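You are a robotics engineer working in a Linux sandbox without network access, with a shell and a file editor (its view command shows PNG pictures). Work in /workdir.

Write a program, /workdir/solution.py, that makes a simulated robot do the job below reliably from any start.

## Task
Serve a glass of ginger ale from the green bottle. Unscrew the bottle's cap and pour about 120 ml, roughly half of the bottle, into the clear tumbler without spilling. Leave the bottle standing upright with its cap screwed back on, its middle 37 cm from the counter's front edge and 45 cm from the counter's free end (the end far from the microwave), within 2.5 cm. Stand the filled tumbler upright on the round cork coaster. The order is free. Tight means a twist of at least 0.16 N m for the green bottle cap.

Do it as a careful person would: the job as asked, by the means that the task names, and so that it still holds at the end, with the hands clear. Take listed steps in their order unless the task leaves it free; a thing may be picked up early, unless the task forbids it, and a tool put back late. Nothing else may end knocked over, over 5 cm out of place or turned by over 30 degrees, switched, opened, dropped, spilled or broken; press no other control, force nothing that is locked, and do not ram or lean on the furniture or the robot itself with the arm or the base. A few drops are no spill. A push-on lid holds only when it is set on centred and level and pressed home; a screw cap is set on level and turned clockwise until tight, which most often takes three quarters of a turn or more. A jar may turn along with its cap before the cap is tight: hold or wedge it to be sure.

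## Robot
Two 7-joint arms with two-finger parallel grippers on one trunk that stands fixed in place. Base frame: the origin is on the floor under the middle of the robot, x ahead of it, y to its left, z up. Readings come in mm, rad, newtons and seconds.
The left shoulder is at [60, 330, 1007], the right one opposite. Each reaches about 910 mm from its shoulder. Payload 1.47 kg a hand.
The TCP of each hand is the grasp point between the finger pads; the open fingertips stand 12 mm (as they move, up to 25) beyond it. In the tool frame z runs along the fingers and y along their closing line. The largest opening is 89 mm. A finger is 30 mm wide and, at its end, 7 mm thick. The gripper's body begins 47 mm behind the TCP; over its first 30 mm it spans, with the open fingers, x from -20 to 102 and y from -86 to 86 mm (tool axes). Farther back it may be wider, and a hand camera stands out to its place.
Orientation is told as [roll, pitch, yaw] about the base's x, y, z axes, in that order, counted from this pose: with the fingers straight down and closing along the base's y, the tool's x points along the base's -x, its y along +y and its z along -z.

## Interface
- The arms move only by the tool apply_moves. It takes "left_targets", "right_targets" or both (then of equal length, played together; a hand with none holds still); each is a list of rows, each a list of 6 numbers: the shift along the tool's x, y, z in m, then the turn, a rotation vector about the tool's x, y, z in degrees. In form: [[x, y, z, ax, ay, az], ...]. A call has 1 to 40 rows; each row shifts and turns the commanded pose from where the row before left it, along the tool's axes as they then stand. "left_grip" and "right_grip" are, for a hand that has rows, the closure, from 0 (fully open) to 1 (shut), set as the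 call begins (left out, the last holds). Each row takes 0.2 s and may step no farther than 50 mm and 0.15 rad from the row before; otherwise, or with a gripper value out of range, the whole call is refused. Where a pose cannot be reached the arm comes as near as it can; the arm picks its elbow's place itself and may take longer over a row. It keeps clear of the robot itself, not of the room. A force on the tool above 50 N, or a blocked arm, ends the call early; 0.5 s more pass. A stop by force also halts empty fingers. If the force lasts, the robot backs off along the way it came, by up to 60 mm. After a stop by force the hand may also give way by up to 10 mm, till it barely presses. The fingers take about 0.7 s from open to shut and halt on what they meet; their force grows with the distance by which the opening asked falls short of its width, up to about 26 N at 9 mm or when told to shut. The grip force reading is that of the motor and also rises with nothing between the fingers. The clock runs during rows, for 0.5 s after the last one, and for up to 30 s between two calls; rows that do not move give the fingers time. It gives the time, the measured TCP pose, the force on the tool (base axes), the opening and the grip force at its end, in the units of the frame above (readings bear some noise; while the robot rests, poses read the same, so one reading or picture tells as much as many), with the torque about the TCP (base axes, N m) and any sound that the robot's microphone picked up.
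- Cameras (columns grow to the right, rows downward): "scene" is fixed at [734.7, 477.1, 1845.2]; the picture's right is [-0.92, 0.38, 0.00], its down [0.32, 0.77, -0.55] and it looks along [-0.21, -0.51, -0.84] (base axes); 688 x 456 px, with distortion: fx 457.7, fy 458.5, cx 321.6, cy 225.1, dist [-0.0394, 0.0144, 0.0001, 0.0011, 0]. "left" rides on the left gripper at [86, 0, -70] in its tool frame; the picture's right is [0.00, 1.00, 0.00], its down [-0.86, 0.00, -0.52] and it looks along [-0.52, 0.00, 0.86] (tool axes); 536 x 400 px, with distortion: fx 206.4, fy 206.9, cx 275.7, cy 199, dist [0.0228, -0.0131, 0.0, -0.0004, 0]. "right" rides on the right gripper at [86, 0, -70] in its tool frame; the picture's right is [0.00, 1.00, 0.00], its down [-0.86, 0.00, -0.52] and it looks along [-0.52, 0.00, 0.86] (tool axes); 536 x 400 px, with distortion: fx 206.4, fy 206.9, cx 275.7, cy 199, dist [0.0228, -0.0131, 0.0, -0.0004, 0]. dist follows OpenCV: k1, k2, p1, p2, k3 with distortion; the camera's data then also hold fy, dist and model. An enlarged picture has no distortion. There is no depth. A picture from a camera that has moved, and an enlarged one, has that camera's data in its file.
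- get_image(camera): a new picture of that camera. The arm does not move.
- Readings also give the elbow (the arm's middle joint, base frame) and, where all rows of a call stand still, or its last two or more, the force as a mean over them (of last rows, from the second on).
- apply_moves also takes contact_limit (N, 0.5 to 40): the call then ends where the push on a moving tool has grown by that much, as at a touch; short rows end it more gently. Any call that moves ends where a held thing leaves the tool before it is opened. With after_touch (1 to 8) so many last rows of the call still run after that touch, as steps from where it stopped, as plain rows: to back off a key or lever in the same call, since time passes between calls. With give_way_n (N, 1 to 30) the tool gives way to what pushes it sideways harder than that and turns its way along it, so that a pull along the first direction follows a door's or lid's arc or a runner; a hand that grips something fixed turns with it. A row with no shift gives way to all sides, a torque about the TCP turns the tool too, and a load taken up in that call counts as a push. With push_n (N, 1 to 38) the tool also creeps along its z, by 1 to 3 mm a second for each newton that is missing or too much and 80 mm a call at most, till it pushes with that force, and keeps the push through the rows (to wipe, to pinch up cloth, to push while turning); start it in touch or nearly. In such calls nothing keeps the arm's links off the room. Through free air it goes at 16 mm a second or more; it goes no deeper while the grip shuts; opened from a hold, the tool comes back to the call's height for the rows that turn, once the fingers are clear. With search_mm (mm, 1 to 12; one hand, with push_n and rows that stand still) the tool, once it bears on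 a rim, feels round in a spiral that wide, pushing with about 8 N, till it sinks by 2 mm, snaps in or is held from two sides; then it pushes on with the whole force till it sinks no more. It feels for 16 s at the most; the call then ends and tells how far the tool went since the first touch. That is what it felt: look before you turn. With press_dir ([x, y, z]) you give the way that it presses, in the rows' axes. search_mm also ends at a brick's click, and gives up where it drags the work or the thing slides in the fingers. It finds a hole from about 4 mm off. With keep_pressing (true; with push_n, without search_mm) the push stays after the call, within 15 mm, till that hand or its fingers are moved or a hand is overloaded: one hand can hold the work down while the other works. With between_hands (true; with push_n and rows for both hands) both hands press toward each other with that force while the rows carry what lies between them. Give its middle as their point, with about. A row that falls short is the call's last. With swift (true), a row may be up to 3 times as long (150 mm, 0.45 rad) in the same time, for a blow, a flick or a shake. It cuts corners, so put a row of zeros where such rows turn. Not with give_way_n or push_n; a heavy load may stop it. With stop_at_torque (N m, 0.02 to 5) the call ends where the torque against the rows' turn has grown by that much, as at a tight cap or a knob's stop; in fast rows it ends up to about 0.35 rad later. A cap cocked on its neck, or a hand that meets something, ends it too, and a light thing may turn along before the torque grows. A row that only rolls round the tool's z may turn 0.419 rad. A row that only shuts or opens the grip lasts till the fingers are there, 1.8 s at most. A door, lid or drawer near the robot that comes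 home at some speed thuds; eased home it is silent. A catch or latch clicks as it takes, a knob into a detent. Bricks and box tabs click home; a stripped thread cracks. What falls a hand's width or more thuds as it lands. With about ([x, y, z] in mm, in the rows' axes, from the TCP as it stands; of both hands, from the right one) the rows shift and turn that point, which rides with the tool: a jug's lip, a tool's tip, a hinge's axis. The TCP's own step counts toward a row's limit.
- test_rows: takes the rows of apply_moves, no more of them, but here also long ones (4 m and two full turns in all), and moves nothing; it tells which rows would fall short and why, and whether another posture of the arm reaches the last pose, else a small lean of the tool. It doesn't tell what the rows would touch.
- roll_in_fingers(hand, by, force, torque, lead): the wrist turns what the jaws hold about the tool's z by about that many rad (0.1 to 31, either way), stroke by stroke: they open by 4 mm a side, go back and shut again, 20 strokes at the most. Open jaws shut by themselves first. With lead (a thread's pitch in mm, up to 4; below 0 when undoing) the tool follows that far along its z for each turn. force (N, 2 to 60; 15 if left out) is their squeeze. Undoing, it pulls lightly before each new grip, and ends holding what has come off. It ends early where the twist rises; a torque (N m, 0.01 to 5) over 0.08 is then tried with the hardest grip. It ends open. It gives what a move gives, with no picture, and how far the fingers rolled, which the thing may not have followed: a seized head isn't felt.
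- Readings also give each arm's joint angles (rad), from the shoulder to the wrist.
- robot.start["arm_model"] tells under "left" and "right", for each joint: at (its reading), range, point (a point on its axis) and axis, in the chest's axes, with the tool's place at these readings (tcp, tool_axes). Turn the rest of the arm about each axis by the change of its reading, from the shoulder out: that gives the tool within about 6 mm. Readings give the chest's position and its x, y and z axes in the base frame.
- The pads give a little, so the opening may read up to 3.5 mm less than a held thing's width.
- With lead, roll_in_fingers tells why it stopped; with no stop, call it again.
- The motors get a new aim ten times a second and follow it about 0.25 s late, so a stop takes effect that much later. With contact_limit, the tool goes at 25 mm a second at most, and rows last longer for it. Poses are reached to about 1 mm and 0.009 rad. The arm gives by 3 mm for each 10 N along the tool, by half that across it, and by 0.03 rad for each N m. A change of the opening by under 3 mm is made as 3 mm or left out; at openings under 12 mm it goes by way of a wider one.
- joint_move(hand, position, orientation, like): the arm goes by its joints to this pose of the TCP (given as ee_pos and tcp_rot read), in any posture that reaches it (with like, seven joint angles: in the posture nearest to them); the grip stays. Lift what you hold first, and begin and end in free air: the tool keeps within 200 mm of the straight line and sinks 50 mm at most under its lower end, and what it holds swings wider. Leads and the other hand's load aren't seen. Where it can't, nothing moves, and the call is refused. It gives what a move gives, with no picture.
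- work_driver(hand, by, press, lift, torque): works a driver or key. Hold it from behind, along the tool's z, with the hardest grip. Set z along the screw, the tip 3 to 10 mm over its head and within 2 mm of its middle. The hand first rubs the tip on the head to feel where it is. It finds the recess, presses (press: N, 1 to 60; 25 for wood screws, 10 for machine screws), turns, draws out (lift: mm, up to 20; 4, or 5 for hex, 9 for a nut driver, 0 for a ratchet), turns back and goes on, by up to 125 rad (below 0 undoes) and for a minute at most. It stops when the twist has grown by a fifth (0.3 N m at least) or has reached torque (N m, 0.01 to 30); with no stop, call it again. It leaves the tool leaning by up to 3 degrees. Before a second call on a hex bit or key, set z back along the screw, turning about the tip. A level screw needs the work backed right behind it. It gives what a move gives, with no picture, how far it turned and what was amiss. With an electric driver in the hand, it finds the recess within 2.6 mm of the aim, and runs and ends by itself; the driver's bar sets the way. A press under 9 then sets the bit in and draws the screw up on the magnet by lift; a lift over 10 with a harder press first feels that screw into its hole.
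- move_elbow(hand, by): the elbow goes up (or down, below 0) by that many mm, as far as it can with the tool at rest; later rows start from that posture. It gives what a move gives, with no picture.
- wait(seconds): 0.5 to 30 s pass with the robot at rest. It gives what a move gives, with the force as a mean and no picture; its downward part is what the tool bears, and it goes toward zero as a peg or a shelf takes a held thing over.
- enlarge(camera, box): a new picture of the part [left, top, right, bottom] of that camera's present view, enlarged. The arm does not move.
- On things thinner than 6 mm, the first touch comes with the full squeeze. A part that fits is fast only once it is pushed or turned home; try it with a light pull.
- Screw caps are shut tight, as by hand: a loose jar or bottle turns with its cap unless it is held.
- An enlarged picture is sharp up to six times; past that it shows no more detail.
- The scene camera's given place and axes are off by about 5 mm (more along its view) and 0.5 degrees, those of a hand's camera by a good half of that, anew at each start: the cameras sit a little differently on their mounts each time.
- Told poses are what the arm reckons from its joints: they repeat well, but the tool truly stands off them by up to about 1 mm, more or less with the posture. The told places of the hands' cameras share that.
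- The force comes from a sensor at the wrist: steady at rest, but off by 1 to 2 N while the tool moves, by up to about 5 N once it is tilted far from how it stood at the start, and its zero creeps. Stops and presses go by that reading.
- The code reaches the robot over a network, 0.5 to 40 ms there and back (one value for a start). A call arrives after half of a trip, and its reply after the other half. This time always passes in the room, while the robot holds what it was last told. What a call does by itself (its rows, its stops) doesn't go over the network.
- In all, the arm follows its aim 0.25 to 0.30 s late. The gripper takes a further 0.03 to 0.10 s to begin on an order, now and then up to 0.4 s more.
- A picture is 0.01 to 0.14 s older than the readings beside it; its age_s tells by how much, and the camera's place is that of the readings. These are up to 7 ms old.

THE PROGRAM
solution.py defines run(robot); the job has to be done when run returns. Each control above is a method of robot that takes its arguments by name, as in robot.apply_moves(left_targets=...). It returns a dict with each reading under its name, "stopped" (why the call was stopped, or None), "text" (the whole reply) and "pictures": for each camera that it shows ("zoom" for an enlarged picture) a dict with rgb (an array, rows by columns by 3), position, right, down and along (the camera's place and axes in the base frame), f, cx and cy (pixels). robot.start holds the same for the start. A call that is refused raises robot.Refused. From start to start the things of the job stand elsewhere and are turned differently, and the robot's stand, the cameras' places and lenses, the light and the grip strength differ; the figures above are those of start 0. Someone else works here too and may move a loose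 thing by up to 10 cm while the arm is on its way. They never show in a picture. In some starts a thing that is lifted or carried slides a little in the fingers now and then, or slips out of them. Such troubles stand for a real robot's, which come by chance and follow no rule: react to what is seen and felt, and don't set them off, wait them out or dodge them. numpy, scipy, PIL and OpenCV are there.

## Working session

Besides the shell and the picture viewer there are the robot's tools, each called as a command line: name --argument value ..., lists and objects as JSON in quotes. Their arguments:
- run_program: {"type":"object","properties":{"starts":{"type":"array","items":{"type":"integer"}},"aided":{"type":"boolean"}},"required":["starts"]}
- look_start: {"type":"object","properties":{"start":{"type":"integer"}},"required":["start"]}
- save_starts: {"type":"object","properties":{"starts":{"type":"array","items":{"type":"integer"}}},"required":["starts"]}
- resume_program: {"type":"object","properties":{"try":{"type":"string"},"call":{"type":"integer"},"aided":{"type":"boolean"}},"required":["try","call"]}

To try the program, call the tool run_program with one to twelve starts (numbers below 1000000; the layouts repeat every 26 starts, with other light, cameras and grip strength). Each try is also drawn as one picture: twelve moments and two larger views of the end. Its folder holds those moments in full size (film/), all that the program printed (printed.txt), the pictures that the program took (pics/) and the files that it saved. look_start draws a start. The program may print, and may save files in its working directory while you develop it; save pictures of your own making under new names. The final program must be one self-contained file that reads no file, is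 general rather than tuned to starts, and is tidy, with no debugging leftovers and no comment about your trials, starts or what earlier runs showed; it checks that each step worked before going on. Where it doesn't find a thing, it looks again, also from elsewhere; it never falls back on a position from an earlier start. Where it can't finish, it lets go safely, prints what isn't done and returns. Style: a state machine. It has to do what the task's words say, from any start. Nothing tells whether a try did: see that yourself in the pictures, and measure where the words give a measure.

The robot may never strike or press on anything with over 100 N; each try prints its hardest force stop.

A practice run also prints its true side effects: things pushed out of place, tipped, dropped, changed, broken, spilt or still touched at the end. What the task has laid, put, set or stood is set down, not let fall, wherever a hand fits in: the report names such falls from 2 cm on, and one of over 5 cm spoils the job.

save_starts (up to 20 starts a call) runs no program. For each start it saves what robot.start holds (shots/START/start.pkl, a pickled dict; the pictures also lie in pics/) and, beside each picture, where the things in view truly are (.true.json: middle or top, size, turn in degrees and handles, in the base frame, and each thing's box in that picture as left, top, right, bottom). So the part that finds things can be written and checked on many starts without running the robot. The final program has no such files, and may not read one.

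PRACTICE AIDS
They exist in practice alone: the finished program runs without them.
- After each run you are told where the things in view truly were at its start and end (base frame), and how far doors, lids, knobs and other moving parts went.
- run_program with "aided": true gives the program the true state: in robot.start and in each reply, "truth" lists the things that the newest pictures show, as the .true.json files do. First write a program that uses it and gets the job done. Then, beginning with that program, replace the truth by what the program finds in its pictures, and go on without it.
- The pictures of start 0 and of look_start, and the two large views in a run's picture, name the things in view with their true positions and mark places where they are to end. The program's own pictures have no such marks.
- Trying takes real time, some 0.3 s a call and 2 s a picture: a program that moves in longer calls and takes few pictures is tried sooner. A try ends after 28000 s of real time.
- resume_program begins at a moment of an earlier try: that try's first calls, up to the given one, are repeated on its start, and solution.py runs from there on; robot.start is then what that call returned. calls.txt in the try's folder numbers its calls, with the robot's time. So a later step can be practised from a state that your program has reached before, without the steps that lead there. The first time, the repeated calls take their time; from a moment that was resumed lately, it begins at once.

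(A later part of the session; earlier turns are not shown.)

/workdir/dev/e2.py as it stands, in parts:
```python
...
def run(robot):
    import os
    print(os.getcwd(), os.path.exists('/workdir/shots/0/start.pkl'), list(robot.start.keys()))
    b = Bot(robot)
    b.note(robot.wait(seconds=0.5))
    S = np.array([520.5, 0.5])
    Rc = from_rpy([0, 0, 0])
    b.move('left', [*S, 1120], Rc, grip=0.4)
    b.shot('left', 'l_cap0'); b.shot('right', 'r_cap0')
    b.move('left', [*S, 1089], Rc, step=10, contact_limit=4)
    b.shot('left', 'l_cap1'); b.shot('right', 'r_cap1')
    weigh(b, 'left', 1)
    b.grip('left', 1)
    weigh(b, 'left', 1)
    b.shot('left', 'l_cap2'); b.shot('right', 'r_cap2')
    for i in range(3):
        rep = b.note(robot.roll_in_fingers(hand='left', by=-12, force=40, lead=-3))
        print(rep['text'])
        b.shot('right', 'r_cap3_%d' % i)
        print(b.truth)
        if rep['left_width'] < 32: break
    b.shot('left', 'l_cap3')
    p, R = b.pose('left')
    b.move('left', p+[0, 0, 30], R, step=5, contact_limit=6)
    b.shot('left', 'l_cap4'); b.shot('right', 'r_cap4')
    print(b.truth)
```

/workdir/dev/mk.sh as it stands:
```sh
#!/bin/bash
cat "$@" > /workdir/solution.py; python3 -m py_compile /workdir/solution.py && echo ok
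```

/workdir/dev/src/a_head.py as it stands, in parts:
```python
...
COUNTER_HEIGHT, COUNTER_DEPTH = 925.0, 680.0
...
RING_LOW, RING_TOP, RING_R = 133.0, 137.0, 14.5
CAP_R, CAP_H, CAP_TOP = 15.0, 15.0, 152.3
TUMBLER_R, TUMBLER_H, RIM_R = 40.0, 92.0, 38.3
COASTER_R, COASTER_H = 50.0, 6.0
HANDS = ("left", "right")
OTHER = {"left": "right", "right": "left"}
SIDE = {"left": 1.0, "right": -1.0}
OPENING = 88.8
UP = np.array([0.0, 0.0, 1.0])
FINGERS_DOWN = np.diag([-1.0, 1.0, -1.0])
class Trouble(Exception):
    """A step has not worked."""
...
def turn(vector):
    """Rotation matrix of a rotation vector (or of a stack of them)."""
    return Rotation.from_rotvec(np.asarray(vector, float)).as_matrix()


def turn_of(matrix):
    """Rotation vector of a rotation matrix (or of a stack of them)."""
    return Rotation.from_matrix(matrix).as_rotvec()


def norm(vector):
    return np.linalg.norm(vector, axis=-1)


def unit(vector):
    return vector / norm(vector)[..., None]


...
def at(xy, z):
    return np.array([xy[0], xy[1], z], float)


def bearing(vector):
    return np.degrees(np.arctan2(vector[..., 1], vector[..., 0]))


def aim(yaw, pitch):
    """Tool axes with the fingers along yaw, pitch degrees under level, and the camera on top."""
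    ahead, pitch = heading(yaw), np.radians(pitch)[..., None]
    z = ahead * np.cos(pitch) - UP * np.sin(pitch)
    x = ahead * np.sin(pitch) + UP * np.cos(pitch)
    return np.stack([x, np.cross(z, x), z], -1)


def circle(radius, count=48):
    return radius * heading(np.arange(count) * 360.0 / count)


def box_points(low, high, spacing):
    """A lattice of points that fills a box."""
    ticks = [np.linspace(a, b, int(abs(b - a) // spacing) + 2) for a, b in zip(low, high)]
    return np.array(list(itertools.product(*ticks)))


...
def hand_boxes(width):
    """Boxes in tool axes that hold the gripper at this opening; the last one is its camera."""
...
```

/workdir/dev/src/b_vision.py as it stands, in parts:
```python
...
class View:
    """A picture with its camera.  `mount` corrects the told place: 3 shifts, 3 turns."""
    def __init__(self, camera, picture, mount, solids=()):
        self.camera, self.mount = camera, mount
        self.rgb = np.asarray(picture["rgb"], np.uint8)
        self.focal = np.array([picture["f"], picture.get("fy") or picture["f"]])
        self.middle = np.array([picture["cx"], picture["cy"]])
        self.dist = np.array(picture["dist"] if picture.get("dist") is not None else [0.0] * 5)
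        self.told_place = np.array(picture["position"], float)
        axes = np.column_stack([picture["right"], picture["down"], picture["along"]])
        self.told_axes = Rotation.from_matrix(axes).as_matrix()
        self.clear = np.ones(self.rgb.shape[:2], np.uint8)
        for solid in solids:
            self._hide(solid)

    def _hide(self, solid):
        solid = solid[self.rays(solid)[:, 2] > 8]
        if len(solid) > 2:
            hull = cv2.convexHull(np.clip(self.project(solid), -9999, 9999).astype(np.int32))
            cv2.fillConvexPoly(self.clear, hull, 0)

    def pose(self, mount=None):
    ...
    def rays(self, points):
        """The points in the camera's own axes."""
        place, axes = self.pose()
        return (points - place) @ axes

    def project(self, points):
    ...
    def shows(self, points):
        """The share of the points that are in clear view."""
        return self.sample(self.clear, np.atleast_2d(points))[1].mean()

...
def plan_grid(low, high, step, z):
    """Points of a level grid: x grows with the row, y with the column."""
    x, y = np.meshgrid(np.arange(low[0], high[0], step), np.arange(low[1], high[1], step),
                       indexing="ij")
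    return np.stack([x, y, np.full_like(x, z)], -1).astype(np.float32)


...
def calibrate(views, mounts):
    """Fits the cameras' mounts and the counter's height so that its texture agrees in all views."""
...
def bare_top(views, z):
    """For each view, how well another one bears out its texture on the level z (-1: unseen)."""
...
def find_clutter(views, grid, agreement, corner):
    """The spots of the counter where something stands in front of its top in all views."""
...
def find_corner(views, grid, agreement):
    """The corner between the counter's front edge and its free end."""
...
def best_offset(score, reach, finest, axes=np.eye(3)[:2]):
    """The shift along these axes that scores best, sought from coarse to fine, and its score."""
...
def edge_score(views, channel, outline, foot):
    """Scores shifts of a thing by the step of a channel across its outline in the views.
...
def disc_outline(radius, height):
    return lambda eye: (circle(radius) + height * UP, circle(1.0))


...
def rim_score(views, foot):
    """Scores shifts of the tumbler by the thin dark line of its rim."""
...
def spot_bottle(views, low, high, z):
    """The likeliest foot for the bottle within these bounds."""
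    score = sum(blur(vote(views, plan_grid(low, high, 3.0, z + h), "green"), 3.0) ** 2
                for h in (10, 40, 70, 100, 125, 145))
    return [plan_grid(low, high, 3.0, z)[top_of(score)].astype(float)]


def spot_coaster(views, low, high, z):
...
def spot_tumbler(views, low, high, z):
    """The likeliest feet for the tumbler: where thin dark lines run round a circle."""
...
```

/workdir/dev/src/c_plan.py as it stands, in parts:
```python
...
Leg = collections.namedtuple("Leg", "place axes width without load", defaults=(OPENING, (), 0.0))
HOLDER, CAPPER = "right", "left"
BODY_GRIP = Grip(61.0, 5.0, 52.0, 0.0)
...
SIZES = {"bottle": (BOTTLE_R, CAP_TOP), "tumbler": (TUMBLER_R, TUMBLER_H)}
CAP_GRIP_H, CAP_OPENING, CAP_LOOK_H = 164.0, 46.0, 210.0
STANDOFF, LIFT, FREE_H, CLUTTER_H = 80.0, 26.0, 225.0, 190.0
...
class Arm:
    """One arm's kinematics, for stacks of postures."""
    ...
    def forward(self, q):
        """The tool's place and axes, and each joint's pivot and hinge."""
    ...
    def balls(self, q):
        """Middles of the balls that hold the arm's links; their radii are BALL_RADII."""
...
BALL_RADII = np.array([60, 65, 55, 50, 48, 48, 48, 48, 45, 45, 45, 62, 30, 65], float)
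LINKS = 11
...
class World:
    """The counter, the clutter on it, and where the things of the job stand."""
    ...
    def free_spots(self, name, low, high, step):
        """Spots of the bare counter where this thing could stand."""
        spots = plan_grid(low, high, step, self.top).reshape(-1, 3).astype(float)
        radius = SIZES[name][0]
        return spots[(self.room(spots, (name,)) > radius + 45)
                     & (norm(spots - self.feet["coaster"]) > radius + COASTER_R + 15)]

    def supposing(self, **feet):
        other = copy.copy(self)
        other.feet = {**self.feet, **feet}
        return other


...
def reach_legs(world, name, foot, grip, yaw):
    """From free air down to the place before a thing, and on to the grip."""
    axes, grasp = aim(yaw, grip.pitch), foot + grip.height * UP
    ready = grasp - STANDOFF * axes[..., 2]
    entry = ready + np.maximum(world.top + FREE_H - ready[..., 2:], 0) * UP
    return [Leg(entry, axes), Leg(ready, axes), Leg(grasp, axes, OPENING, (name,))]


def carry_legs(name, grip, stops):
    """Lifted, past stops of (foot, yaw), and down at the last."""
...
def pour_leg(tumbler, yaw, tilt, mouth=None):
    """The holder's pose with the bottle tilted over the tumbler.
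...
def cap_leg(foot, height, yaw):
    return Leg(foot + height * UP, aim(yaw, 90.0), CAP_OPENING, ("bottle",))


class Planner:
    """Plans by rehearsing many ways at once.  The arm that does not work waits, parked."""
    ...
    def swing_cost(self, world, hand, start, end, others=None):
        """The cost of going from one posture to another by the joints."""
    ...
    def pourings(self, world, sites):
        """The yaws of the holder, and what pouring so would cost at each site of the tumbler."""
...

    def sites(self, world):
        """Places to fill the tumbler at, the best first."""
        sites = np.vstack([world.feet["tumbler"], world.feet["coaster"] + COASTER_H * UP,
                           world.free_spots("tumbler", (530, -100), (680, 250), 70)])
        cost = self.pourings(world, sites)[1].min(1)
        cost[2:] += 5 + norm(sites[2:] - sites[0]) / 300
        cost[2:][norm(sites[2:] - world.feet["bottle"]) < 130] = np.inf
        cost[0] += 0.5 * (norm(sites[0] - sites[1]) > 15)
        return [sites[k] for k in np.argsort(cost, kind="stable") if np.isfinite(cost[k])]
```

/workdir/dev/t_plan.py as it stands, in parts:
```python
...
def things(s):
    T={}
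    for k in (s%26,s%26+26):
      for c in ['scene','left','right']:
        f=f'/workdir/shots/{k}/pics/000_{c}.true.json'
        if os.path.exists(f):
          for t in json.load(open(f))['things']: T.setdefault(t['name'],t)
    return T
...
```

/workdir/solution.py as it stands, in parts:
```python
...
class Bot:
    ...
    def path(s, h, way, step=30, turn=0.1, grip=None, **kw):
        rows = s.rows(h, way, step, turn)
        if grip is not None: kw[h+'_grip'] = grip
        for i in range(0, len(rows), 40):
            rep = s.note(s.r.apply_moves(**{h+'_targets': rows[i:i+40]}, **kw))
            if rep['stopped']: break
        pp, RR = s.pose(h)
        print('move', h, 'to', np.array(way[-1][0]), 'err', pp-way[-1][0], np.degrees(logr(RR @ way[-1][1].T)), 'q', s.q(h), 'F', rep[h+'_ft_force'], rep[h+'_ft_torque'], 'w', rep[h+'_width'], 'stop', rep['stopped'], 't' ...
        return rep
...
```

```bash
cd /workdir/dev; python3 - <<'E'
s=open('src/c_plan.py').read()
a=s.index("    def sites(self")
s=s[:a]+'''    def sites(self, world):
        """Places to fill the tumbler at, the best first."""
        free = world.free_spots("tumbler", (540, -20), (690, 260), 70)
        free = free[norm(free - world.feet["bottle"]) > 130]
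        cost = self.pourings(world, free)[1].min(1) + norm(free - (580, 120, world.top)) / 100
        offers = [(world.feet["tumbler"], 0.5), (world.feet["coaster"] + COASTER_H * UP, 0.0)]
        rated = []
        for site, extra in offers + [(free[k], 3.0) for k in np.argsort(cost)[:2]]:
            serving = self.serving(world.supposing(tumbler=site))
            if serving:
                rated.append((serving.cost + extra, site))
        return [site for _, site in sorted(rated, key=lambda pair: pair[0])]
'''
open('src/c_plan.py','w').write(s)
E
cat > src/d_body.py <<'E'


# ---------------------------------------------------------------------------- the robot

class Body:
    """The robot's controls, in terms of poses in the base frame."""

    def __init__(self, robot):
        self.robot, self.now = robot, robot.start
        self.arms = {hand: Arm(self.now["arm_model"][hand], self.now["chest position"],
                               self.now["chest axes"]) for hand in HANDS}
        self.mounts = {camera: np.zeros(6) for camera in HANDS + ("scene",)}
        self.first_views = {camera: self.view(camera, self.now["pictures"][camera])
                            for camera in self.mounts}
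        self.first_poses = {hand: self.pose(hand) for hand in HANDS}

    def call(self, control, **arguments):
        try:
            self.now = getattr(self.robot, control)(**arguments)
        except self.robot.Refused as refusal:
            raise Trouble(f"{control} was refused: {refusal}") from refusal
        return self.now

    def pose(self, hand):
        axes = Rotation.from_euler("xyz", self.now[hand + "_tcp_rot"]).as_matrix() @ FINGERS_DOWN
        return np.array(self.now[hand + "_ee_pos"], float), axes

    def posture(self, hand):
        return np.array(self.now[hand + "_joint angles"], float)

    def width(self, hand):
        return self.now[hand + "_width"]

    def rows(self, hand, legs, step, swing):
        """The rows that take the tool past the ends of the legs."""
        (place, axes), rows = self.pose(hand), []
        for leg in legs:
            twist = turn_of(axes.T @ leg.axes)
            count = int(max(norm(leg.place - place) / step, norm(twist) / swing)) + 1
            for k in range(count):
                shift = (axes @ turn(twist * k / count)).T @ (leg.place - place) / count
                rows.append([*(shift / 1000).tolist(), *np.degrees(twist / count).tolist()])
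            place, axes = leg.place, leg.axes
        return rows

    def play(self, hand, rows, **options):
        """Plays rows; tells why they were stopped, or None."""
        for k in range(0, len(rows), 40):
            if self.call("apply_moves", **{hand + "_targets": rows[k:k + 40]}, **options)["stopped"]:
                break
        return self.now["stopped"]

    def move(self, hand, legs, step=45.0, swing=0.14, **options):
        """Moves the tool along the legs, and checks that it has arrived."""
        stopped = self.play(hand, self.rows(hand, legs, step, swing), **options)
        place, axes = self.pose(hand)
        if stopped or norm(place - legs[-1].place) > 6 or norm(turn_of(axes.T @ legs[-1].axes)) > 0.06:
            raise Trouble(f"the {hand} hand has not arrived ({stopped or 'it fell short'})")

    def shifted(self, hand, shift):
        place, axes = self.pose(hand)
        return Leg(place + shift, axes)

    def roll(self, hand, angle):
        """Rolls the tool about its own z."""
        count = int(abs(angle) / 0.41) + 1
        if self.play(hand, [[0.0] * 5 + [float(np.degrees(angle)) / count]] * count):
            raise Trouble(f"the {hand} hand was stopped as it rolled")

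    def grip(self, hand, width):
        self.play(hand, [[0.0] * 6], **{hand + "_grip": float(1 - width / OPENING)})
        return self.width(hand)

    def go(self, hand, posture):
        """Takes the arm to a posture by its joints."""
        if np.abs(self.posture(hand) - posture).max() < 0.03:
            return
        (place,), (axes,), _, _ = self.arms[hand].forward(posture[None])
        with warnings.catch_warnings():
            warnings.simplefilter("ignore")
            angles = Rotation.from_matrix(axes @ FINGERS_DOWN).as_euler("xyz")
        self.call("joint_move", hand=hand, position=place.tolist(), orientation=angles.tolist(),
                  like=posture.tolist())
        if self.now["stopped"] or norm(self.pose(hand)[0] - place) > 10:
            raise Trouble(f"the {hand} arm has not reached its posture")

    def bears(self, hand, seconds=0.5):
        """The downward force on the resting tool."""
        return -self.call("wait", seconds=seconds)[hand + "_mean force"][2]

    def solids(self, camera):
        """Clouds of points on the parts of the robot that can hide things from a camera."""
        solids = []
        for hand in HANDS:
            place, axes = self.pose(hand)
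            boxes = hand_boxes(self.width(hand))
            for low, high in boxes[:-1] if hand == camera else boxes:
                points = box_points(np.minimum(low, high) - 1, np.maximum(low, high) + 1, 20.0)
                solids.append(place + points @ axes.T)
            if hand != camera:
                ball = unit(box_points((-1, -1, -1), (1, 1, 1), 0.6))
                middles = self.arms[hand].balls(self.posture(hand)[None])[0]
                solids += [middle + radius * ball
                           for middle, radius in zip(middles[:LINKS], BALL_RADII)]
        return solids

    def view(self, camera, picture):
        return View(camera, picture, self.mounts[camera], self.solids(camera))

    def look(self, camera):
        return self.view(camera, self.call("get_image", camera=camera)["pictures"][camera])

    def outlook(self, camera):
        """What a camera would take in now, without a new picture."""
        view = copy.copy(self.first_views[camera])
        if camera in HANDS:
            (old_place, old_axes), (place, axes) = self.first_poses[camera], self.pose(camera)
            view.told_place = place + axes @ old_axes.T @ (view.told_place - old_place)
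            view.told_axes = axes @ old_axes.T @ view.told_axes
        view.mask(self.solids(camera))
        return view

    def zoom(self, camera, points):
        """An enlarged picture of the part of a camera's view that holds the points."""
        view = self.outlook(camera)
        size = np.array(view.clear.shape[::-1])
        pixels = view.project(points[view.rays(points)[:, 2] > 15])
        if not len(pixels):
            return self.look(camera)
        low, high = np.clip(pixels.min(0), 0, size), np.clip(pixels.max(0), 0, size)
        span = size * np.clip(((high - low) / size).max(), 1 / 6, 1)
        low = np.clip((low + high - span) / 2, 0, size - span)
        box = [int(v) for v in (*low, *(low + span))]
        return self.view(camera, self.call("enlarge", camera=camera, box=box)["pictures"]["zoom"])
E
python3 - <<'E'
s=open('/workdir/dev/src/b_vision.py').read()
s=s.replace('''        self.clear = np.ones(self.rgb.shape[:2], np.uint8)
        for solid in solids:
            self._hide(solid)

    def _hide(self, solid):
        solid = solid[self.rays(solid)[:, 2] > 8]
        if len(solid) > 2:
            hull = cv2.convexHull(np.clip(self.project(solid), -9999, 9999).astype(np.int32))
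            cv2.fillConvexPoly(self.clear, hull, 0)
''','''        self.mask(solids)

    def mask(self, solids):
        """Marks what convex clouds of points hide."""
        self.clear = np.ones(self.rgb.shape[:2], np.uint8)
        for solid in solids:
            solid = solid[self.rays(solid)[:, 2] > 8]
            if len(solid) > 2:
                hull = cv2.convexHull(np.clip(self.project(solid), -9999, 9999).astype(np.int32))
                cv2.fillConvexPoly(self.clear, hull, 0)
''')
s+='''

def find_thing(name, views, low, high, z, capped=True):
    """The likeliest foot of a thing between two corners on the level z, and how well it shows.

    A thing that shows scores 1 or more.
    """
    if name == "bottle":
        outline = functools.partial(bottle_outline, capped=capped)
        fits = [(foot, *best_offset(edge_score(views, "green", outline, foot), 16, 0.3), 0.3)
                for foot in spot_bottle(views, low, high, z)]
    elif name == "coaster":
        outline = disc_outline(COASTER_R, COASTER_H / 2)
        fits = [(foot, *best_offset(edge_score(views, "cork", outline, foot), 10, 0.3), 0.2)
                for foot in spot_coaster(views, low, high, z)]
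    else:
        fits = [(foot, *best_offset(rim_score(views, foot), 5, 0.3), 0.3)
                for foot in spot_tumbler(views, low, high, z)]
    return sorted(((foot + shift, score / enough) for foot, shift, score, enough in fits),
                  key=lambda fit: -fit[1])
'''
s=s.replace('''    """The likeliest foot of a thing between two corners on the level z, and how well it shows.

    A thing that shows scores 1 or more.
    """''','''    """Likely feet of a thing between two corners on the level z, the best first.

    Each comes with a score, which is 1 or more where the thing plainly shows.
    """''')
open('/workdir/dev/src/b_vision.py','w').write(s)
E
cat > src/e_job.py <<'E'


# ---------------------------------------------------------------------------- the job

THINGS = ("bottle", "coaster", "tumbler")
EXTENTS = {**SIZES, "coaster": (COASTER_R, COASTER_H)}

# Poses (place, yaw, pitch) from which the left hand looks at the counter; the right one's mirror them.
LOOKOUTS = [((400, 260, 1220), -90, 90), ((480, 220, 1190), 0, 90), ((600, 240, 1180), 0, 48)]


def hull(name, foot, reach):
    """Points round the space that a thing takes up within reach of this foot."""
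    radius, height = EXTENTS[name]
    ring = foot + circle(radius + reach, 16)
    return np.vstack([ring, ring + height * UP])


class Job:
    """The state machine.  Each state is a method that returns the next state, or None at the end."""

    def __init__(self, robot):
        self.body = Body(robot)
        self.planner = Planner(self.body.arms)
        self.world = None
        self.held = {}              # hand: (name, grip) of the bottle or tumbler in it
        self.cap_off = False        # the cap is in the capper's fingers
        self.cap_tight = True
        self.poured = 0.0
        self.served = False
        self.site = None            # where the tumbler is to be filled
        self.errand = None          # (name, target, way) of the next thing to carry
        self.serving = None
        self.setbacks = 0

    def run(self):
        state = self.survey
        while state:
            try:
                state = state()
            except Trouble as trouble:
                print(f"{state.__name__}: {trouble}")
                self.setbacks += 1
                if state == self.give_up:
                    break
                state = self.recover if self.setbacks <= 14 else self.give_up
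        for line in self.left_undone():
            print("Not done:", line)

    def left_undone(self):
        if not self.served:
            yield f"the pour ({self.poured:.0f} ml are in the tumbler)"
        if self.cap_off or not self.cap_tight:
            yield "the cap is not tight on the bottle"
        if not self.world or not self.in_place("bottle"):
            yield "the bottle is not at its place"
        if not self.world or not self.in_place("tumbler"):
            yield "the tumbler is not on the coaster"

    def home(self, name):
        """Where a thing is to end."""
        return self.world.goal if name == "bottle" else self.world.feet["coaster"] + COASTER_H * UP

    def in_place(self, name):
        return norm(self.world.feet[name] - self.home(name)) < 13

    # ------------------------------------------------------------------------ looking

    def sight(self, name, camera, near, reach):
        """Where a thing stands, if an enlarged picture shows it within reach of near."""
        view = self.body.zoom(camera, hull(name, near, reach))
        low, high = near[:2] - reach, near[:2] + reach + 1
        foot, score = find_thing(name, [view], low, high, near[2], not self.cap_off)[0]
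        if score >= 1 and name == "tumbler" and self.world:
            z = self.world.top + COASTER_H * (norm((foot - self.world.feet["coaster"])[:2]) < 45)
            if abs(z - foot[2]) > 1:
                foot, score = find_thing(name, [view], foot[:2] - 20, foot[:2] + 20, z)[0]
        return foot if score >= 1 else None

    def cameras_on(self, name, near):
        """The cameras that have a thing's place in view, the best first."""
        points = hull(name, near, 0)
        views = [self.body.outlook(camera) for camera in self.body.mounts]
        rated = [(view.shows(points) - norm(view.place - near) / 3000, view.camera) for view in views]
        return [camera for rating, camera in sorted(rated, reverse=True) if rating > 0.2]

    def confirm(self, name, hand, tolerance=15.0):
        """Looks at a thing with a hand's camera; it has to stand about where it was."""
        was = self.world.feet[name]
        foot = self.sight(name, hand, was, 25)
        if foot is None:
            foot = self.sight(name, hand, was, 120)
        if foot is None:
            raise Trouble(f"the {name} does not show where it stood")
        self.world.feet[name] = foot
        if norm(foot - was) > tolerance:
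            raise Trouble(f"the {name} has moved by {norm(foot - was):.0f} mm")
        return foot

    def find_again(self, name):
        """Looks for a thing near its last place, and then all over the counter."""
        for reach in (25, 120):
            for camera in self.cameras_on(name, self.world.feet[name])[:2]:
                foot = self.sight(name, camera, self.world.feet[name], reach)
                if foot is not None:
                    return foot
        return self.search(name, self.tour(), self.world.corner)

    def tour(self):
        """Pictures of the counter from the lookouts of both hands."""
        body, views = self.body, []
        hands = [hand for hand in HANDS if hand not in self.held]
        for hand in hands:
            self.rise(hand)
            body.go(hand, self.planner.posture(hand, *LOOKOUTS[0]))
        for k, (place, yaw, pitch) in enumerate(LOOKOUTS):
            rows = {hand: body.rows(hand, [Leg(np.multiply(place, (1, SIDE[hand], 1)),
                                               aim(SIDE[hand] * yaw, pitch))], 48, 0.145)
                    for hand in hands}
            if k and hands:
                count = max(map(len, rows.values()))
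                body.call("apply_moves", **{hand + "_targets": (some + [[0.0] * 6] * count)[:count]
                                            for hand, some in rows.items()})
            views += [body.look(hand) for hand in hands]
        return views

    def search(self, name, views, corner):
        """Finds a thing anywhere on the counter, and makes sure of it in enlarged pictures."""
        low, high = corner[:2] + 15, np.array([corner[0] + COUNTER_DEPTH - 20, 620.0])
        found = find_thing(name, views, low, high, corner[2], not self.cap_off)
        if name != "tumbler" and found[0][1] >= 1:
            return found[0][0]
        guesses = [(foot, 25) for foot, _ in found]
        guesses += [(spot.astype(float), 110) for spot in
                    plan_grid(np.maximum(low, (0, -600)) + 100, high - (150, 0), 200, corner[2]).reshape(-1, 3)]
        for near, reach in guesses:
            for camera in self.cameras_on(name, near)[:2 if reach < 50 else 1]:
                foot = self.sight(name, camera, near, reach)
                if foot is not None:
                    return foot
        raise Trouble(f"the {name} is not to be found")

    # ------------------------------------------------------------------------ handling

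    def rise(self, hand):
        """Takes a hand up into free air."""
        top = self.world.top if self.world else COUNTER_HEIGHT
        short = top + FREE_H - self.body.pose(hand)[0][2]
        if short > 10:
            self.body.move(hand, [self.body.shifted(hand, short * UP)])

    def park(self, hand):
        self.rise(hand)
        self.body.go(hand, self.planner.parked[hand])

    def swing_in(self, hand, posture):
        """Takes the working arm to a posture, with the other one out of its way."""
        self.park(OTHER[hand])
        if not self.planner.swing_cost(self.world, hand, self.body.posture(hand), posture) < 5:
            self.park(hand)
        self.body.go(hand, posture)

    def take(self, name, way):
        """Reaches for a thing, looking at it on the way, and grips it."""
        body, hand = self.body, way.hand
        self.swing_in(hand, way.posture)
        for k in (1, 2):
            leg = reach_legs(self.world, name, self.confirm(name, hand), way.grip, way.first)[k]
            body.move(hand, [leg], step=45.0 if k == 1 else 20.0)
        self.held[hand] = (name, way.grip)
        body.grip(hand, 0.0)
        self.check_hold(hand)

    def check_hold(self, hand):
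        name, grip = self.held[hand]
        if abs(self.body.width(hand) - grip.width) > 4:
            raise Trouble(f"the {name} is not in the {hand} hand as it should be")

    def carry(self, hand, legs):
        self.body.move(hand, legs, step=28.0, swing=0.1)
        self.check_hold(hand)

    def set_down(self, hand, foot):
        """Lowers what a hand holds till it stands at the foot."""
        name, grip = self.held[hand]
        leg = Leg(foot + (grip.height - 6) * UP, self.body.pose(hand)[1])
        stopped = self.body.play(hand, self.body.rows(hand, [leg], 3.5, 0.1), contact_limit=3.5)
        self.world.feet[name] = at(self.body.pose(hand)[0], foot[2])
        if not stopped:
            raise Trouble(f"the {name} has not touched down")

    def let_go(self, hand):
        """Opens a hand and draws it back from the thing and up."""
        self.body.grip(hand, OPENING)
        self.held.pop(hand, None)
        self.body.move(hand, [self.body.shifted(hand, -STANDOFF * self.body.pose(hand)[1][:, 2])], 30.0)

    # ------------------------------------------------------------------------ states

    def survey(self):
        """Finds the counter's corner, the clutter and the things."""
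        views = list(self.body.first_views.values()) + self.tour()
        if self.setbacks:
            views.append(self.body.look("scene"))
        top = calibrate(views, self.body.mounts)
        grid, agreement = bare_top(views, top)
        corner = find_corner(views, grid, agreement)
        feet = {name: self.search(name, views, corner) for name in THINGS}
        self.world = World(corner, find_clutter(views, grid, agreement, corner), feet)
        return self.decide

    def send(self, name, target):
        """Plans to carry a thing to the target, if need be by way of another spot."""
        limits = ((HOLDER,), [BODY_GRIP] if name == "bottle" else None) if self.cap_off else ()
        way = self.planner.transfer(self.world, name, target, *limits)
        if way:
            self.errand = (name, target, way)
            return True
        spots = self.world.free_spots(name, (480, -200), (720, 300), 80)
        foot = self.world.feet[name]
        spots = spots[(norm(spots - foot) > 90) & (norm(spots - target) > 90)]
        for spot in spots[np.argsort(norm(spots - foot) + norm(spots - target))[:6]]:
            if self.planner.transfer(self.world.supposing(**{name: spot}), name, target, *limits):
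                way = self.planner.transfer(self.world, name, spot, *limits)
                if way:
                    self.errand = (name, spot, way)
                    return True
        return False

    def decide(self):
        """Chooses the next step from how things stand."""
        world = self.world
        if self.served and self.cap_tight:
            astray = [name for name in ("tumbler", "bottle") if not self.in_place(name)]
            if not astray:
                return self.inspect
            if any(self.send(name, self.home(name)) for name in astray):
                return self.transfer
            raise Trouble(f"there is no way to move the {astray[0]}")
        if not self.served and (self.site is None or norm(self.site - world.feet["tumbler"]) > 15):
            self.site = next((site for site in self.planner.sites(world)
                              if norm(site - world.feet["tumbler"]) < 15
                              or self.send("tumbler", site)), None)
            if self.site is None:
                raise Trouble("there is no place to fill the tumbler at")
            if norm(self.site - world.feet["tumbler"]) >= 15:
                return self.transfer
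        self.serving = self.planner.serving(world)
        if not self.serving:
            self.site = None
            raise Trouble("there is no way to open the bottle and pour")
        if norm(self.serving.station - world.feet["bottle"]) < 1:
            return self.hold
        if not self.send("bottle", self.serving.station):
            raise Trouble("there is no way to fetch the bottle")
        return self.transfer

    def transfer(self):
        """Carries a thing low over the counter and stands it at its target."""
        name, target, way = self.errand
        hand, on_coaster = way.hand, target[2] > self.world.top + 1
        self.take(name, way)
        stops = [(self.world.feet[name], way.first), (way.via, (way.first + way.last) / 2),
                 (target, way.last)]
        legs = carry_legs(name, way.grip, stops)
        self.carry(hand, legs[:1])
        self.body.look(hand)
        self.carry(hand, legs[1:-1])
        if on_coaster:
            target = self.confirm("coaster", hand) + COASTER_H * UP
            self.carry(hand, carry_legs(name, way.grip, [(target, way.last)])[:1])
        else:
            self.body.look(hand)
        self.set_down(hand, target)
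        self.let_go(hand)
        self.confirm(name, hand)
        self.rise(hand)
        return self.decide

    def hold(self):
        """The holder grips the bottle where it is to be opened."""
        self.take("bottle", self.serving)
        return self.uncap if not self.cap_off else self.recap if self.served else self.pour

    def over_neck(self, outline, side):
        """Brings the capper over the bottle's neck, and finds the neck's middle.

        Two pictures, half a turn apart, cancel what is amiss with the camera's mount.
        """
        body, foot = self.body, self.world.feet["bottle"]
        yaw = bearing(foot - body.arms[CAPPER].shoulder) + 90 * side
        body.move(CAPPER, [cap_leg(foot, h, yaw) for h in (FREE_H + 10, CAP_LOOK_H)],
                  **({} if self.cap_off else {CAPPER + "_grip": 1 - CAP_OPENING / OPENING}))
        found = []
        for k in range(2):
            if k:
                body.roll(CAPPER, side * np.pi)
            view = body.zoom(CAPPER, foot + np.vstack([circle(24, 8) + h * UP for h in (125, 200)]))
            shift, score = best_offset(edge_score([view], "glow", outline, foot), 7, 0.1)
            print("neck", shift, score)
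            found.append(foot + shift)
        return np.mean(found, 0), yaw - 180 * side

    def uncap(self):
        """The capper unscrews the cap and keeps it."""
        body = self.body
        foot, yaw = self.over_neck(disc_outline(CAP_R - 0.3, CAP_TOP), 1)
        self.world.feet["bottle"] = foot
        body.move(CAPPER, [cap_leg(foot, h, yaw) for h in (CAP_LOOK_H - 10, CAP_GRIP_H)], 15.0)
        if abs(body.grip(CAPPER, 0.0) - 2 * CAP_R) > 3:
            raise Trouble("the cap is not between the fingers")
        body.zoom(CAPPER, foot + np.vstack([circle(24, 8) + h * UP for h in (125, 165)]))
        self.cap_tight = False
        text = body.call("roll_in_fingers", hand=CAPPER, by=-24.0, force=40.0, lead=-THREAD_PITCH)["text"]
        if "come off" not in text:
            raise Trouble("the cap has not come off")
        self.cap_off = True
        body.move(CAPPER, [body.shifted(CAPPER, 15 * UP)], 8.0)
        self.park(CAPPER)
        return self.recap if self.served else self.pour

    def pour(self):
        body, plan = self.body, self.serving
        foot = self.world.feet["bottle"]
        body.look(HOLDER)
        lifted = carry_legs("bottle", BODY_GRIP, [(foot, plan.first)])[:1]
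        self.carry(HOLDER, lifted)
        self.carry(HOLDER, [pour_leg(self.world.feet["tumbler"], plan.yaw, 0)])
        body.look(HOLDER)
        tumbler = self.confirm("tumbler", HOLDER)
        self.carry(HOLDER, [pour_leg(tumbler, plan.yaw, tilt) for tilt in (22, 35)])
        body.look(HOLDER)
        self.carry(HOLDER, [pour_leg(tumbler, plan.yaw, tilt) for tilt in (22, 0)])
        self.served = True
        self.carry(HOLDER, lifted)
        self.set_down(HOLDER, foot)
        body.grip(HOLDER, 70.0)
        body.move(HOLDER, [Leg(foot + BODY_GRIP.height * UP, aim(plan.first, BODY_GRIP.pitch))])
        body.grip(HOLDER, 0.0)
        body.look(HOLDER)
        return self.recap

    def recap(self):
        body = self.body
        foot, yaw = self.over_neck(disc_outline(RING_R, RING_TOP - 1), -1)
        body.move(CAPPER, [cap_leg(foot, h, yaw) for h in (CAP_LOOK_H - 10, CAP_GRIP_H + 17)], 15.0)
        body.look(HOLDER)
        body.play(CAPPER, [[0.0] * 6] * 2, push_n=8.0, search_mm=4.0)
        body.look(HOLDER)
        body.play(CAPPER, [[0.0] * 5 + [15.0]] * 10, push_n=5.0)
        body.look(HOLDER)
        body.call("roll_in_fingers", hand=CAPPER, by=18.0, force=40.0, lead=THREAD_PITCH, torque=0.3)
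        self.cap_off, self.cap_tight = False, True
        body.grip(CAPPER, CAP_OPENING)
        self.rise(CAPPER)
        body.look(HOLDER)
        body.grip(CAPPER, OPENING)
        self.park(CAPPER)
        self.let_go(HOLDER)
        self.confirm("bottle", HOLDER)
        self.rise(HOLDER)
        return self.decide

    def inspect(self):
        """With the hands clear, looks at everything once more."""
        for hand in HANDS:
            self.park(hand)
        for name in THINGS:
            self.world.feet[name] = self.find_again(name)
        return None if self.in_place("bottle") and self.in_place("tumbler") else self.decide

    def make_safe(self):
        """Stands down what the hands hold, and takes them into free air."""
        body = self.body
        for hand in list(self.held):
            name, grip = self.held[hand]
            place = body.pose(hand)[0]
            if abs(body.width(hand) - grip.width) < 4:
                leg = body.shifted(hand, (self.world.top + grip.height - 6 - place[2]) * UP)
                body.play(hand, body.rows(hand, [leg], 3.5, 0.1), contact_limit=3.5)
            self.world.feet[name] = at(place, self.world.top)
            self.let_go(hand)
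        for hand in HANDS:
            self.rise(hand)

    def recover(self):
        """After a setback: lets go safely and looks where everything is."""
        if not self.world:
            return self.survey
        self.make_safe()
        for name in THINGS:
            self.world.feet[name] = self.find_again(name)
        return self.decide

    def give_up(self):
        self.make_safe()


def run(robot):
    Job(robot).run()
E
sed -i 's/^CAP_R, CAP_H, CAP_TOP = 15.0, 15.0, 152.3/CAP_R, CAP_H, CAP_TOP, THREAD_PITCH = 15.0, 15.0, 152.3, 3.0/' src/a_head.py
cat > devlog.py <<'E'


# ---- dev logging
import pickle as _pk, traceback as _tb
np.set_printoptions(precision=2, suppress=True, linewidth=200)
_L = open('log.txt', 'w'); _N = [0]; _TR = {}; _T0 = time.time(); _pr = print
def print(*a):
    _pr(*a, file=_L); _L.flush()
def say(*a):
    print(*a); _pr(*a)
_call = Body.call
def _c(self, control, **kw):
    t = time.time(); _N[0] += 1
    brief = {k: (len(v) if k.endswith('targets') else (np.round(v, 2).tolist() if isinstance(v, (list, float)) else v)) for k, v in kw.items() if k not in ('position', 'orientation')}
    try: r = _call(self, control, **kw)
    except Trouble as e:
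        print('#%d' % _N[0], control, brief, 'REFUSED', e); raise
    hs = [h for h in HANDS if h+'_targets' in kw or kw.get('hand') == h] or (list(HANDS) if control == 'wait' else [])
    extra = [l for l in r['text'].split('\n') if not l.startswith(('left_', 'right_', 'chest', 'clock', 'truth')) and l.strip() and 'picture' not in l[:40]]
    print('#%d t=%.1f (%.0fs)' % (_N[0], r['clock'], time.time()-t), control, brief, *['| %s p%s w%.1f F%s T%s q%s' % (h[0], r[h+'_ee_pos'], r[h+'_width'], r.get(h+'_mean force', r[h+'_ft_force']), r[h+'_ft_torque'], np.round(r[h+'_joint angles'], 2).tolist()) for h in hs], 'STOP %s' % r['stopped'] if r['stopped'] else '', [e[:260] for e in extra] if extra and control not in ('enlarge', 'get_image') else '')
    for th in r.get('truth') or []:
        if any(w in th['name'] for w in ('green', 'tumbler', 'coaster')) and 'centre' in th:
            c = np.array(th['centre'])
            if th['name'] not in _TR or norm(c-_TR[th['name']]) > 1.2: print('      truth', th['name'], c, {k: v for k, v in th.items() if k not in ('name', 'centre', 'box', 'size', 'turn')} or '')
            _TR[th['name']] = c
    return r
Body.call = _c
_view = Body.view
def _v(self, camera, picture):
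    v = _view(self, camera, picture)
    d = {k: x for k, x in picture.items() if k != 'rgb'}
    _pk.dump(dict(camera=camera, picture=d, png=cv2.imencode('.jpg', v.rgb[:, :, ::-1], [1, 97])[1], mount=v.mount.copy(), clear=cv2.imencode('.png', v.clear)[1], truth=dict(_TR), state={k: x for k, x in self.now.items() if k not in ('pictures', 'text')}), open('v%03d_%s.pkl' % (_N[0], camera), 'wb'))
    return v
Body.view = _v
_ft = find_thing
def find_thing(name, views, *a):
    r = _ft(name, views, *a); print('      find', name, len(views), [(f.round(1).tolist(), round(float(s), 2)) for f, s in r]); return r
def _wrap(n):
    f = getattr(Job, n)
    def g(self):
        print('=====', n)
        j = {k: v for k, v in vars(self).items() if k not in ('body', 'planner')}
        import cloudless
    def g(self):
        print('=====', n)
        def plain(v):
            if isinstance(v, World): return ('W', {k: x for k, x in vars(v).items()})
            if isinstance(v, Grip): return ('G', tuple(v))
            if isinstance(v, types.SimpleNamespace): return ('S', {k: plain(x) for k, x in vars(v).items()})
            if isinstance(v, dict): return ('D', {k: plain(x) for k, x in v.items()})
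            if isinstance(v, tuple): return ('T', [plain(x) for x in v])
            return ('V', v)
        if n in ('hold', 'uncap', 'pour', 'recap', 'transfer'):
            _pk.dump((n, {k: plain(v) for k, v in vars(self).items() if k not in ('body', 'planner')}, self.body.mounts, {c: (v.rgb.shape, v.focal, v.middle, v.dist, v.told_place, v.told_axes) for c, v in self.body.first_views.items()}, self.body.first_poses), open('job%03d.pkl' % _N[0], 'wb'))
        try: r = f(self)
        except Trouble as e:
            _pr('#%d' % _N[0], n, 'TROUBLE', e); raise
        if n == 'decide': print('   errand', self.errand, '\n   serving', self.serving)
        if n == 'survey': print('   corner', self.world.corner, self.body.mounts)
        if n in STOP_AFTER: return None
        return r
    g.__name__ = n; setattr(Job, n, g)
STOP_AFTER = ()
for _n in ('survey', 'decide', 'transfer', 'hold', 'uncap', 'pour', 'recap', 'inspect', 'recover', 'give_up'): _wrap(_n)
def run(robot):
    j = Job(robot)
    try: j.run()
    except Exception: say(_tb.format_exc()[-900:])
    _pr('end t=%.0f real=%.0f calls=%d setbacks=%d' % (j.body.now['clock'], time.time()-_T0, _N[0], j.setbacks), list(j.left_undone()))
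E
python3 - <<'E'
s=open('/workdir/dev/devlog.py').read()
s=s.replace("""    def g(self):
        print('=====', n)
        j = {k: v for k, v in vars(self).items() if k not in ('body', 'planner')}
        import cloudless
""","")
open('/workdir/dev/devlog.py','w').write(s)
E
./mk.sh src/*.py devlog.py; wc -l ../solution.py
```

```text
ok
1449 ../solution.py
```

run_program --starts '[0,2,5,13]' --aided true

```text
start 0: the program crashed; ended at 5 s after 3 calls; force stops 0; side effects: none; picture: runs/008_start0/film.png
truly, at the start (base frame, mm): green bottle middle [699.0, -309.0, 999.0], turned -24.0 degrees; tumbler middle [545.0, -47.0, 971.0], turned 110.0 degrees; counter top top [685.0, -30.0, 925.0], turned 0.0 degrees; coaster middle [438.0, 301.0, 928.0], turned -22.0 degrees
truly, at the end (base frame, mm): green bottle middle [699.0, -309.0, 999.0], turned -24.0 degrees; tumbler middle [545.0, -47.0, 971.0], turned 110.0 degrees; counter top top [685.0, -30.0, 925.0], turned 0.0 degrees; coaster middle [438.0, 301.0, 928.0], turned -22.0 degrees; green bottle cap middle [699.0, -309.0, 1070.0], turned -24.0 degrees
solution.py:66: RuntimeWarning: invalid value encountered in divide
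  return vector / norm(vector)[..., None]

                                                   ~~~~~~~~~^^
  File "solution.py", line 1108, in tour
    views += [body.look(hand) for hand in hands]
              ~~~~~~~~~^^^^^^
  File "solution.py", line 961, in look
    return self.view(camera, self.call("get_image", camera=camera)["pictures"][camera])
                             ~~~~~~~~~^^^^^^^^^^^^^^^^^^^^^^^^^^^^
  File "solution.py", line 1404, in _c
    print('#%d t=%.1f (%.0fs)' % (_N[0], r['clock'], time.time()-t), control, brief, *['| %s p%s w%.1f F%s T%s q%s' % (h[0], r[h+'_ee_pos'], r[h+'_width'], r.get(h+'_mean force', r[h+'_ft_force']), r[h+'_ft_torque'], np.round(r[h+'_joint angles'], 2).tolist()) for h in hs], 'STOP %s' % r['stopped'] if r['stopped'] else '', [e[:260] for e in extra] if extra and control not in ('enlarge', 'get_image') else '')
                                         ~^^^^^^^^^
KeyError: 'clock'

Traceback (most recent call last):
  File "solution.py", line 1449, in run
    _pr('end t=%.0f real=%.0f calls=%d setbacks=%d' % (j.body.now['clock'], time.time()-_T0, _N[0], j.setbacks), list(j.left_undone()))
                                                       ~~~~~~~~~~^^^^^^^^^
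KeyError: 'clock'

start 2: the program crashed; ended at 7 s after 3 calls; force stops 0; side effects: none; picture: runs/008_start2/film.png
truly, at the start (base frame, mm): green bottle middle [714.0, -432.0, 999.0], turned -120.0 degrees; tumbler middle [730.0, -322.0, 971.0], turned -102.0 degrees; counter top top [735.0, 120.0, 925.0], turned 0.0 degrees; coaster middle [498.0, 3.0, 928.0], turned -165.0 degrees
truly, at the end (base frame, mm): green bottle middle [714.0, -432.0, 999.0], turned -120.0 degrees; tumbler middle [730.0, -322.0, 971.0], turned -102.0 degrees; counter top top [735.0, 120.0, 925.0], turned 0.0 degrees; coaster middle [498.0, 3.0, 928.0], turned -165.0 degrees; green bottle cap middle [714.0, -432.0, 1070.0], turned -120.0 degrees
solution.py:66: RuntimeWarning: invalid value encountered in divide
  return vector / norm(vector)[..., None]

                                                   ~~~~~~~~~^^
  File "solution.py", line 1108, in tour
    views += [body.look(hand) for hand in hands]
              ~~~~~~~~~^^^^^^
  File "solution.py", line 961, in look
    return self.view(camera, self.call("get_image", camera=camera)["pictures"][camera])
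                             ~~~~~~~~~^^^^^^^^^^^^^^^^^^^^^^^^^^^^
  File "solution.py", line 1404, in _c
    print('#%d t=%.1f (%.0fs)' % (_N[0], r['clock'], time.time()-t), control, brief, *['| %s p%s w%.1f F%s T%s q%s' % (h[0], r[h+'_ee_pos'], r[h+'_width'], r.get(h+'_mean force', r[h+'_ft_force']), r[h+'_ft_torque'], np.round(r[h+'_joint angles'], 2).tolist()) for h in hs], 'STOP %s' % r['stopped'] if r['stopped'] else '', [e[:260] for e in extra] if extra and control not in ('enlarge', 'get_image') else '')
                                         ~^^^^^^^^^
KeyError: 'clock'

Traceback (most recent call last):
  File "solution.py", line 1449, in run
    _pr('end t=%.0f real=%.0f calls=%d setbacks=%d' % (j.body.now['clock'], time.time()-_T0, _N[0], j.setbacks), list(j.left_undone()))
                                                       ~~~~~~~~~~^^^^^^^^^
KeyError: 'clock'

start 5: the program crashed; ended at 4 s after 3 calls; force stops 0; side effects: none; picture: runs/008_start5/film.png
truly, at the start (base frame, mm): green bottle middle [903.0, -285.0, 999.0], turned 148.0 degrees; tumbler middle [601.0, -78.0, 971.0], turned 114.0 degrees; counter top top [685.0, -30.0, 925.0], turned 0.0 degrees; coaster middle [524.0, 177.0, 928.0], turned 1.0 degrees
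truly, at the end (base frame, mm): green bottle middle [903.0, -285.0, 999.0], turned 148.0 degrees; tumbler middle [601.0, -78.0, 971.0], turned 114.0 degrees; counter top top [685.0, -30.0, 925.0], turned 0.0 degrees; coaster middle [524.0, 177.0, 928.0], turned 1.0 degrees
solution.py:66: RuntimeWarning: invalid value encountered in divide
  return vector / norm(vector)[..., None]

                                                   ~~~~~~~~~^^
  File "solution.py", line 1108, in tour
    views += [body.look(hand) for hand in hands]
              ~~~~~~~~~^^^^^^
  File "solution.py", line 961, in look
    return self.view(camera, self.call("get_image", camera=camera)["pictures"][camera])
                             ~~~~~~~~~^^^^^^^^^^^^^^^^^^^^^^^^^^^^
  File "solution.py", line 1404, in _c
    print('#%d t=%.1f (%.0fs)' % (_N[0], r['clock'], time.time()-t), control, brief, *['| %s p%s w%.1f F%s T%s q%s' % (h[0], r[h+'_ee_pos'], r[h+'_width'], r.get(h+'_mean force', r[h+'_ft_force']), r[h+'_ft_torque'], np.round(r[h+'_joint angles'], 2).tolist()) for h in hs], 'STOP %s' % r['stopped'] if r['stopped'] else '', [e[:260] for e in extra] if extra and control not in ('enlarge', 'get_image') else '')
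                                         ~^^^^^^^^^
KeyError: 'clock'

Traceback (most recent call last):
  File "solution.py", line 1449, in run
    _pr('end t=%.0f real=%.0f calls=%d setbacks=%d' % (j.body.now['clock'], time.time()-_T0, _N[0], j.setbacks), list(j.left_undone()))
                                                       ~~~~~~~~~~^^^^^^^^^
KeyError: 'clock'

start 13: the program crashed; ended at 5 s after 3 calls; force stops 0; side effects: none; picture: runs/008_start13/film.png
truly, at the start (base frame, mm): green bottle middle [736.0, -147.0, 999.0], turned 74.0 degrees; tumbler middle [579.0, 65.0, 971.0], turned 42.0 degrees; counter top top [735.0, 120.0, 925.0], turned 0.0 degrees; coaster middle [723.0, 191.0, 928.0], turned -92.0 degrees
truly, at the end (base frame, mm): green bottle middle [736.0, -147.0, 999.0], turned 74.0 degrees; tumbler middle [579.0, 65.0, 971.0], turned 42.0 degrees; counter top top [735.0, 120.0, 925.0], turned 0.0 degrees; coaster middle [723.0, 191.0, 928.0], turned -92.0 degrees; green bottle cap middle [736.0, -147.0, 1070.0], turned 74.0 degrees
solution.py:66: RuntimeWarning: invalid value encountered in divide
  return vector / norm(vector)[..., None]

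                                                   ~~~~~~~~~^^
  File "solution.py", line 1108, in tour
    views += [body.look(hand) for hand in hands]
              ~~~~~~~~~^^^^^^
  File "solution.py", line 961, in look
    return self.view(camera, self.call("get_image", camera=camera)["pictures"][camera])
                             ~~~~~~~~~^^^^^^^^^^^^^^^^^^^^^^^^^^^^
  File "solution.py", line 1404, in _c
    print('#%d t=%.1f (%.0fs)' % (_N[0], r['clock'], time.time()-t), control, brief, *['| %s p%s w%.1f F%s T%s q%s' % (h[0], r[h+'_ee_pos'], r[h+'_width'], r.get(h+'_mean force', r[h+'_ft_force']), r[h+'_ft_torque'], np.round(r[h+'_joint angles'], 2).tolist()) for h in hs], 'STOP %s' % r['stopped'] if r['stopped'] else '', [e[:260] for e in extra] if extra and control not in ('enlarge', 'get_image') else '')
                                         ~^^^^^^^^^
KeyError: 'clock'

Traceback (most recent call last):
  File "solution.py", line 1449, in run
    _pr('end t=%.0f real=%.0f calls=%d setbacks=%d' % (j.body.now['clock'], time.time()-_T0, _N[0], j.setbacks), list(j.left_undone()))
                                                       ~~~~~~~~~~^^^^^^^^^
KeyError: 'clock'
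```

```bash
cd /workdir/dev; python3 - <<'E'
s=open('src/d_body.py').read()
s=s.replace('''            self.now = getattr(self.robot, control)(**arguments)
''','''            self.now = {**self.now, **getattr(self.robot, control)(**arguments)}
''').replace("box_points((-1, -1, -1), (1, 1, 1), 0.6))","box_points((-1, -1, -1), (1, 1, 1), 0.9))")
open('src/d_body.py','w').write(s)
s=open('devlog.py').read()
s=s.replace("    t = time.time(); _N[0] += 1\n","    t = time.time(); _N[0] += 1\n    self.now = {k: v for k, v in self.now.items() if 'mean force' not in k and k != 'truth'}\n")
open('devlog.py','w').write(s)
E
./mk.sh src/*.py devlog.py; cat ../runs/008_start0/log.txt | cut -c1-400
```

```text
ok
===== survey
#1 t=2.6 (5s) joint_move {'hand': 'left', 'like': [0.62, -0.33, -0.3, 1.61, -0.1, 1.84, -1.26]} | l p[399.8, 260.1, 1220.1] w88.8 F[0.1, -0.1, -0.1] T[0.02, 0.01, 0.0] q[0.59, -0.33, -0.28, 1.62, -0.09, 1.84, -1.27]  
      truth green bottle [ 699. -309.  999.] {'yaw': -24.0, 'tilt': 0, 'foot_top_z': [925.0, 1074.0]}
      truth tumbler [545. -47. 971.] {'yaw': 110.0, 'tilt': 0, 'foot_top_z': [925.0, 1017.0]}
      truth coaster [438. 301. 928.] {'yaw': -22.0, 'tilt': 0, 'foot_top_z': [925.0, 931.0]}
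#2 t=4.7 (4s) joint_move {'hand': 'right', 'like': [0.62, -0.33, -0.3, 1.61, -0.1, 1.84, -1.26]} | r p[400.7, -260.4, 1219.4] w88.8 F[0.1, 0.0, -0.2] T[-0.01, 0.02, 0.01] q[0.61, -0.32, -0.29, 1.61, -0.1, 1.84, -1.26]  
      truth green bottle cap [ 699. -309. 1070.] {'yaw': -24.0, 'tilt': 0, 'foot_top_z': [1062.0, 1077.0]}

                                                   ~~~~~~~~~^^
  File "solution.py", line 1108, in tour
    views += [body.look(hand) for hand in hands]
              ~~~~~~~~~^^^^^^
  File "solution.py", line 961, in look
    return self.view(camera, self.call("get_image", camera=camera)["pictures"][camera])
                             ~~~~~~~~~^^^^^^^^^^^^^^^^^^^^^^^^^^^^
  File "solution.py", line 1404, in _c
    print('#%d t=%.1f (%.0fs)' % (_N[0], r['clock'], time.time()-t), control, brief, *['| %s p%s w%.1f F%s T%s q%s' % (h[0], r[h+'_ee_pos'], r[h+'_width'], r.get(h+'_mean force', r[h+'_ft_force']), r[h+'_ft_torque'], np.round(r[h+'_joint angles'], 2).tolist()) for h in hs], 'STOP %s' % r['stopped'] if r['stopped'] else '', [e[:260] for e in extra] if extra and control not in ('enlarge', 'get_image
                                         ~^^^^^^^^^
KeyError: 'clock'
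```

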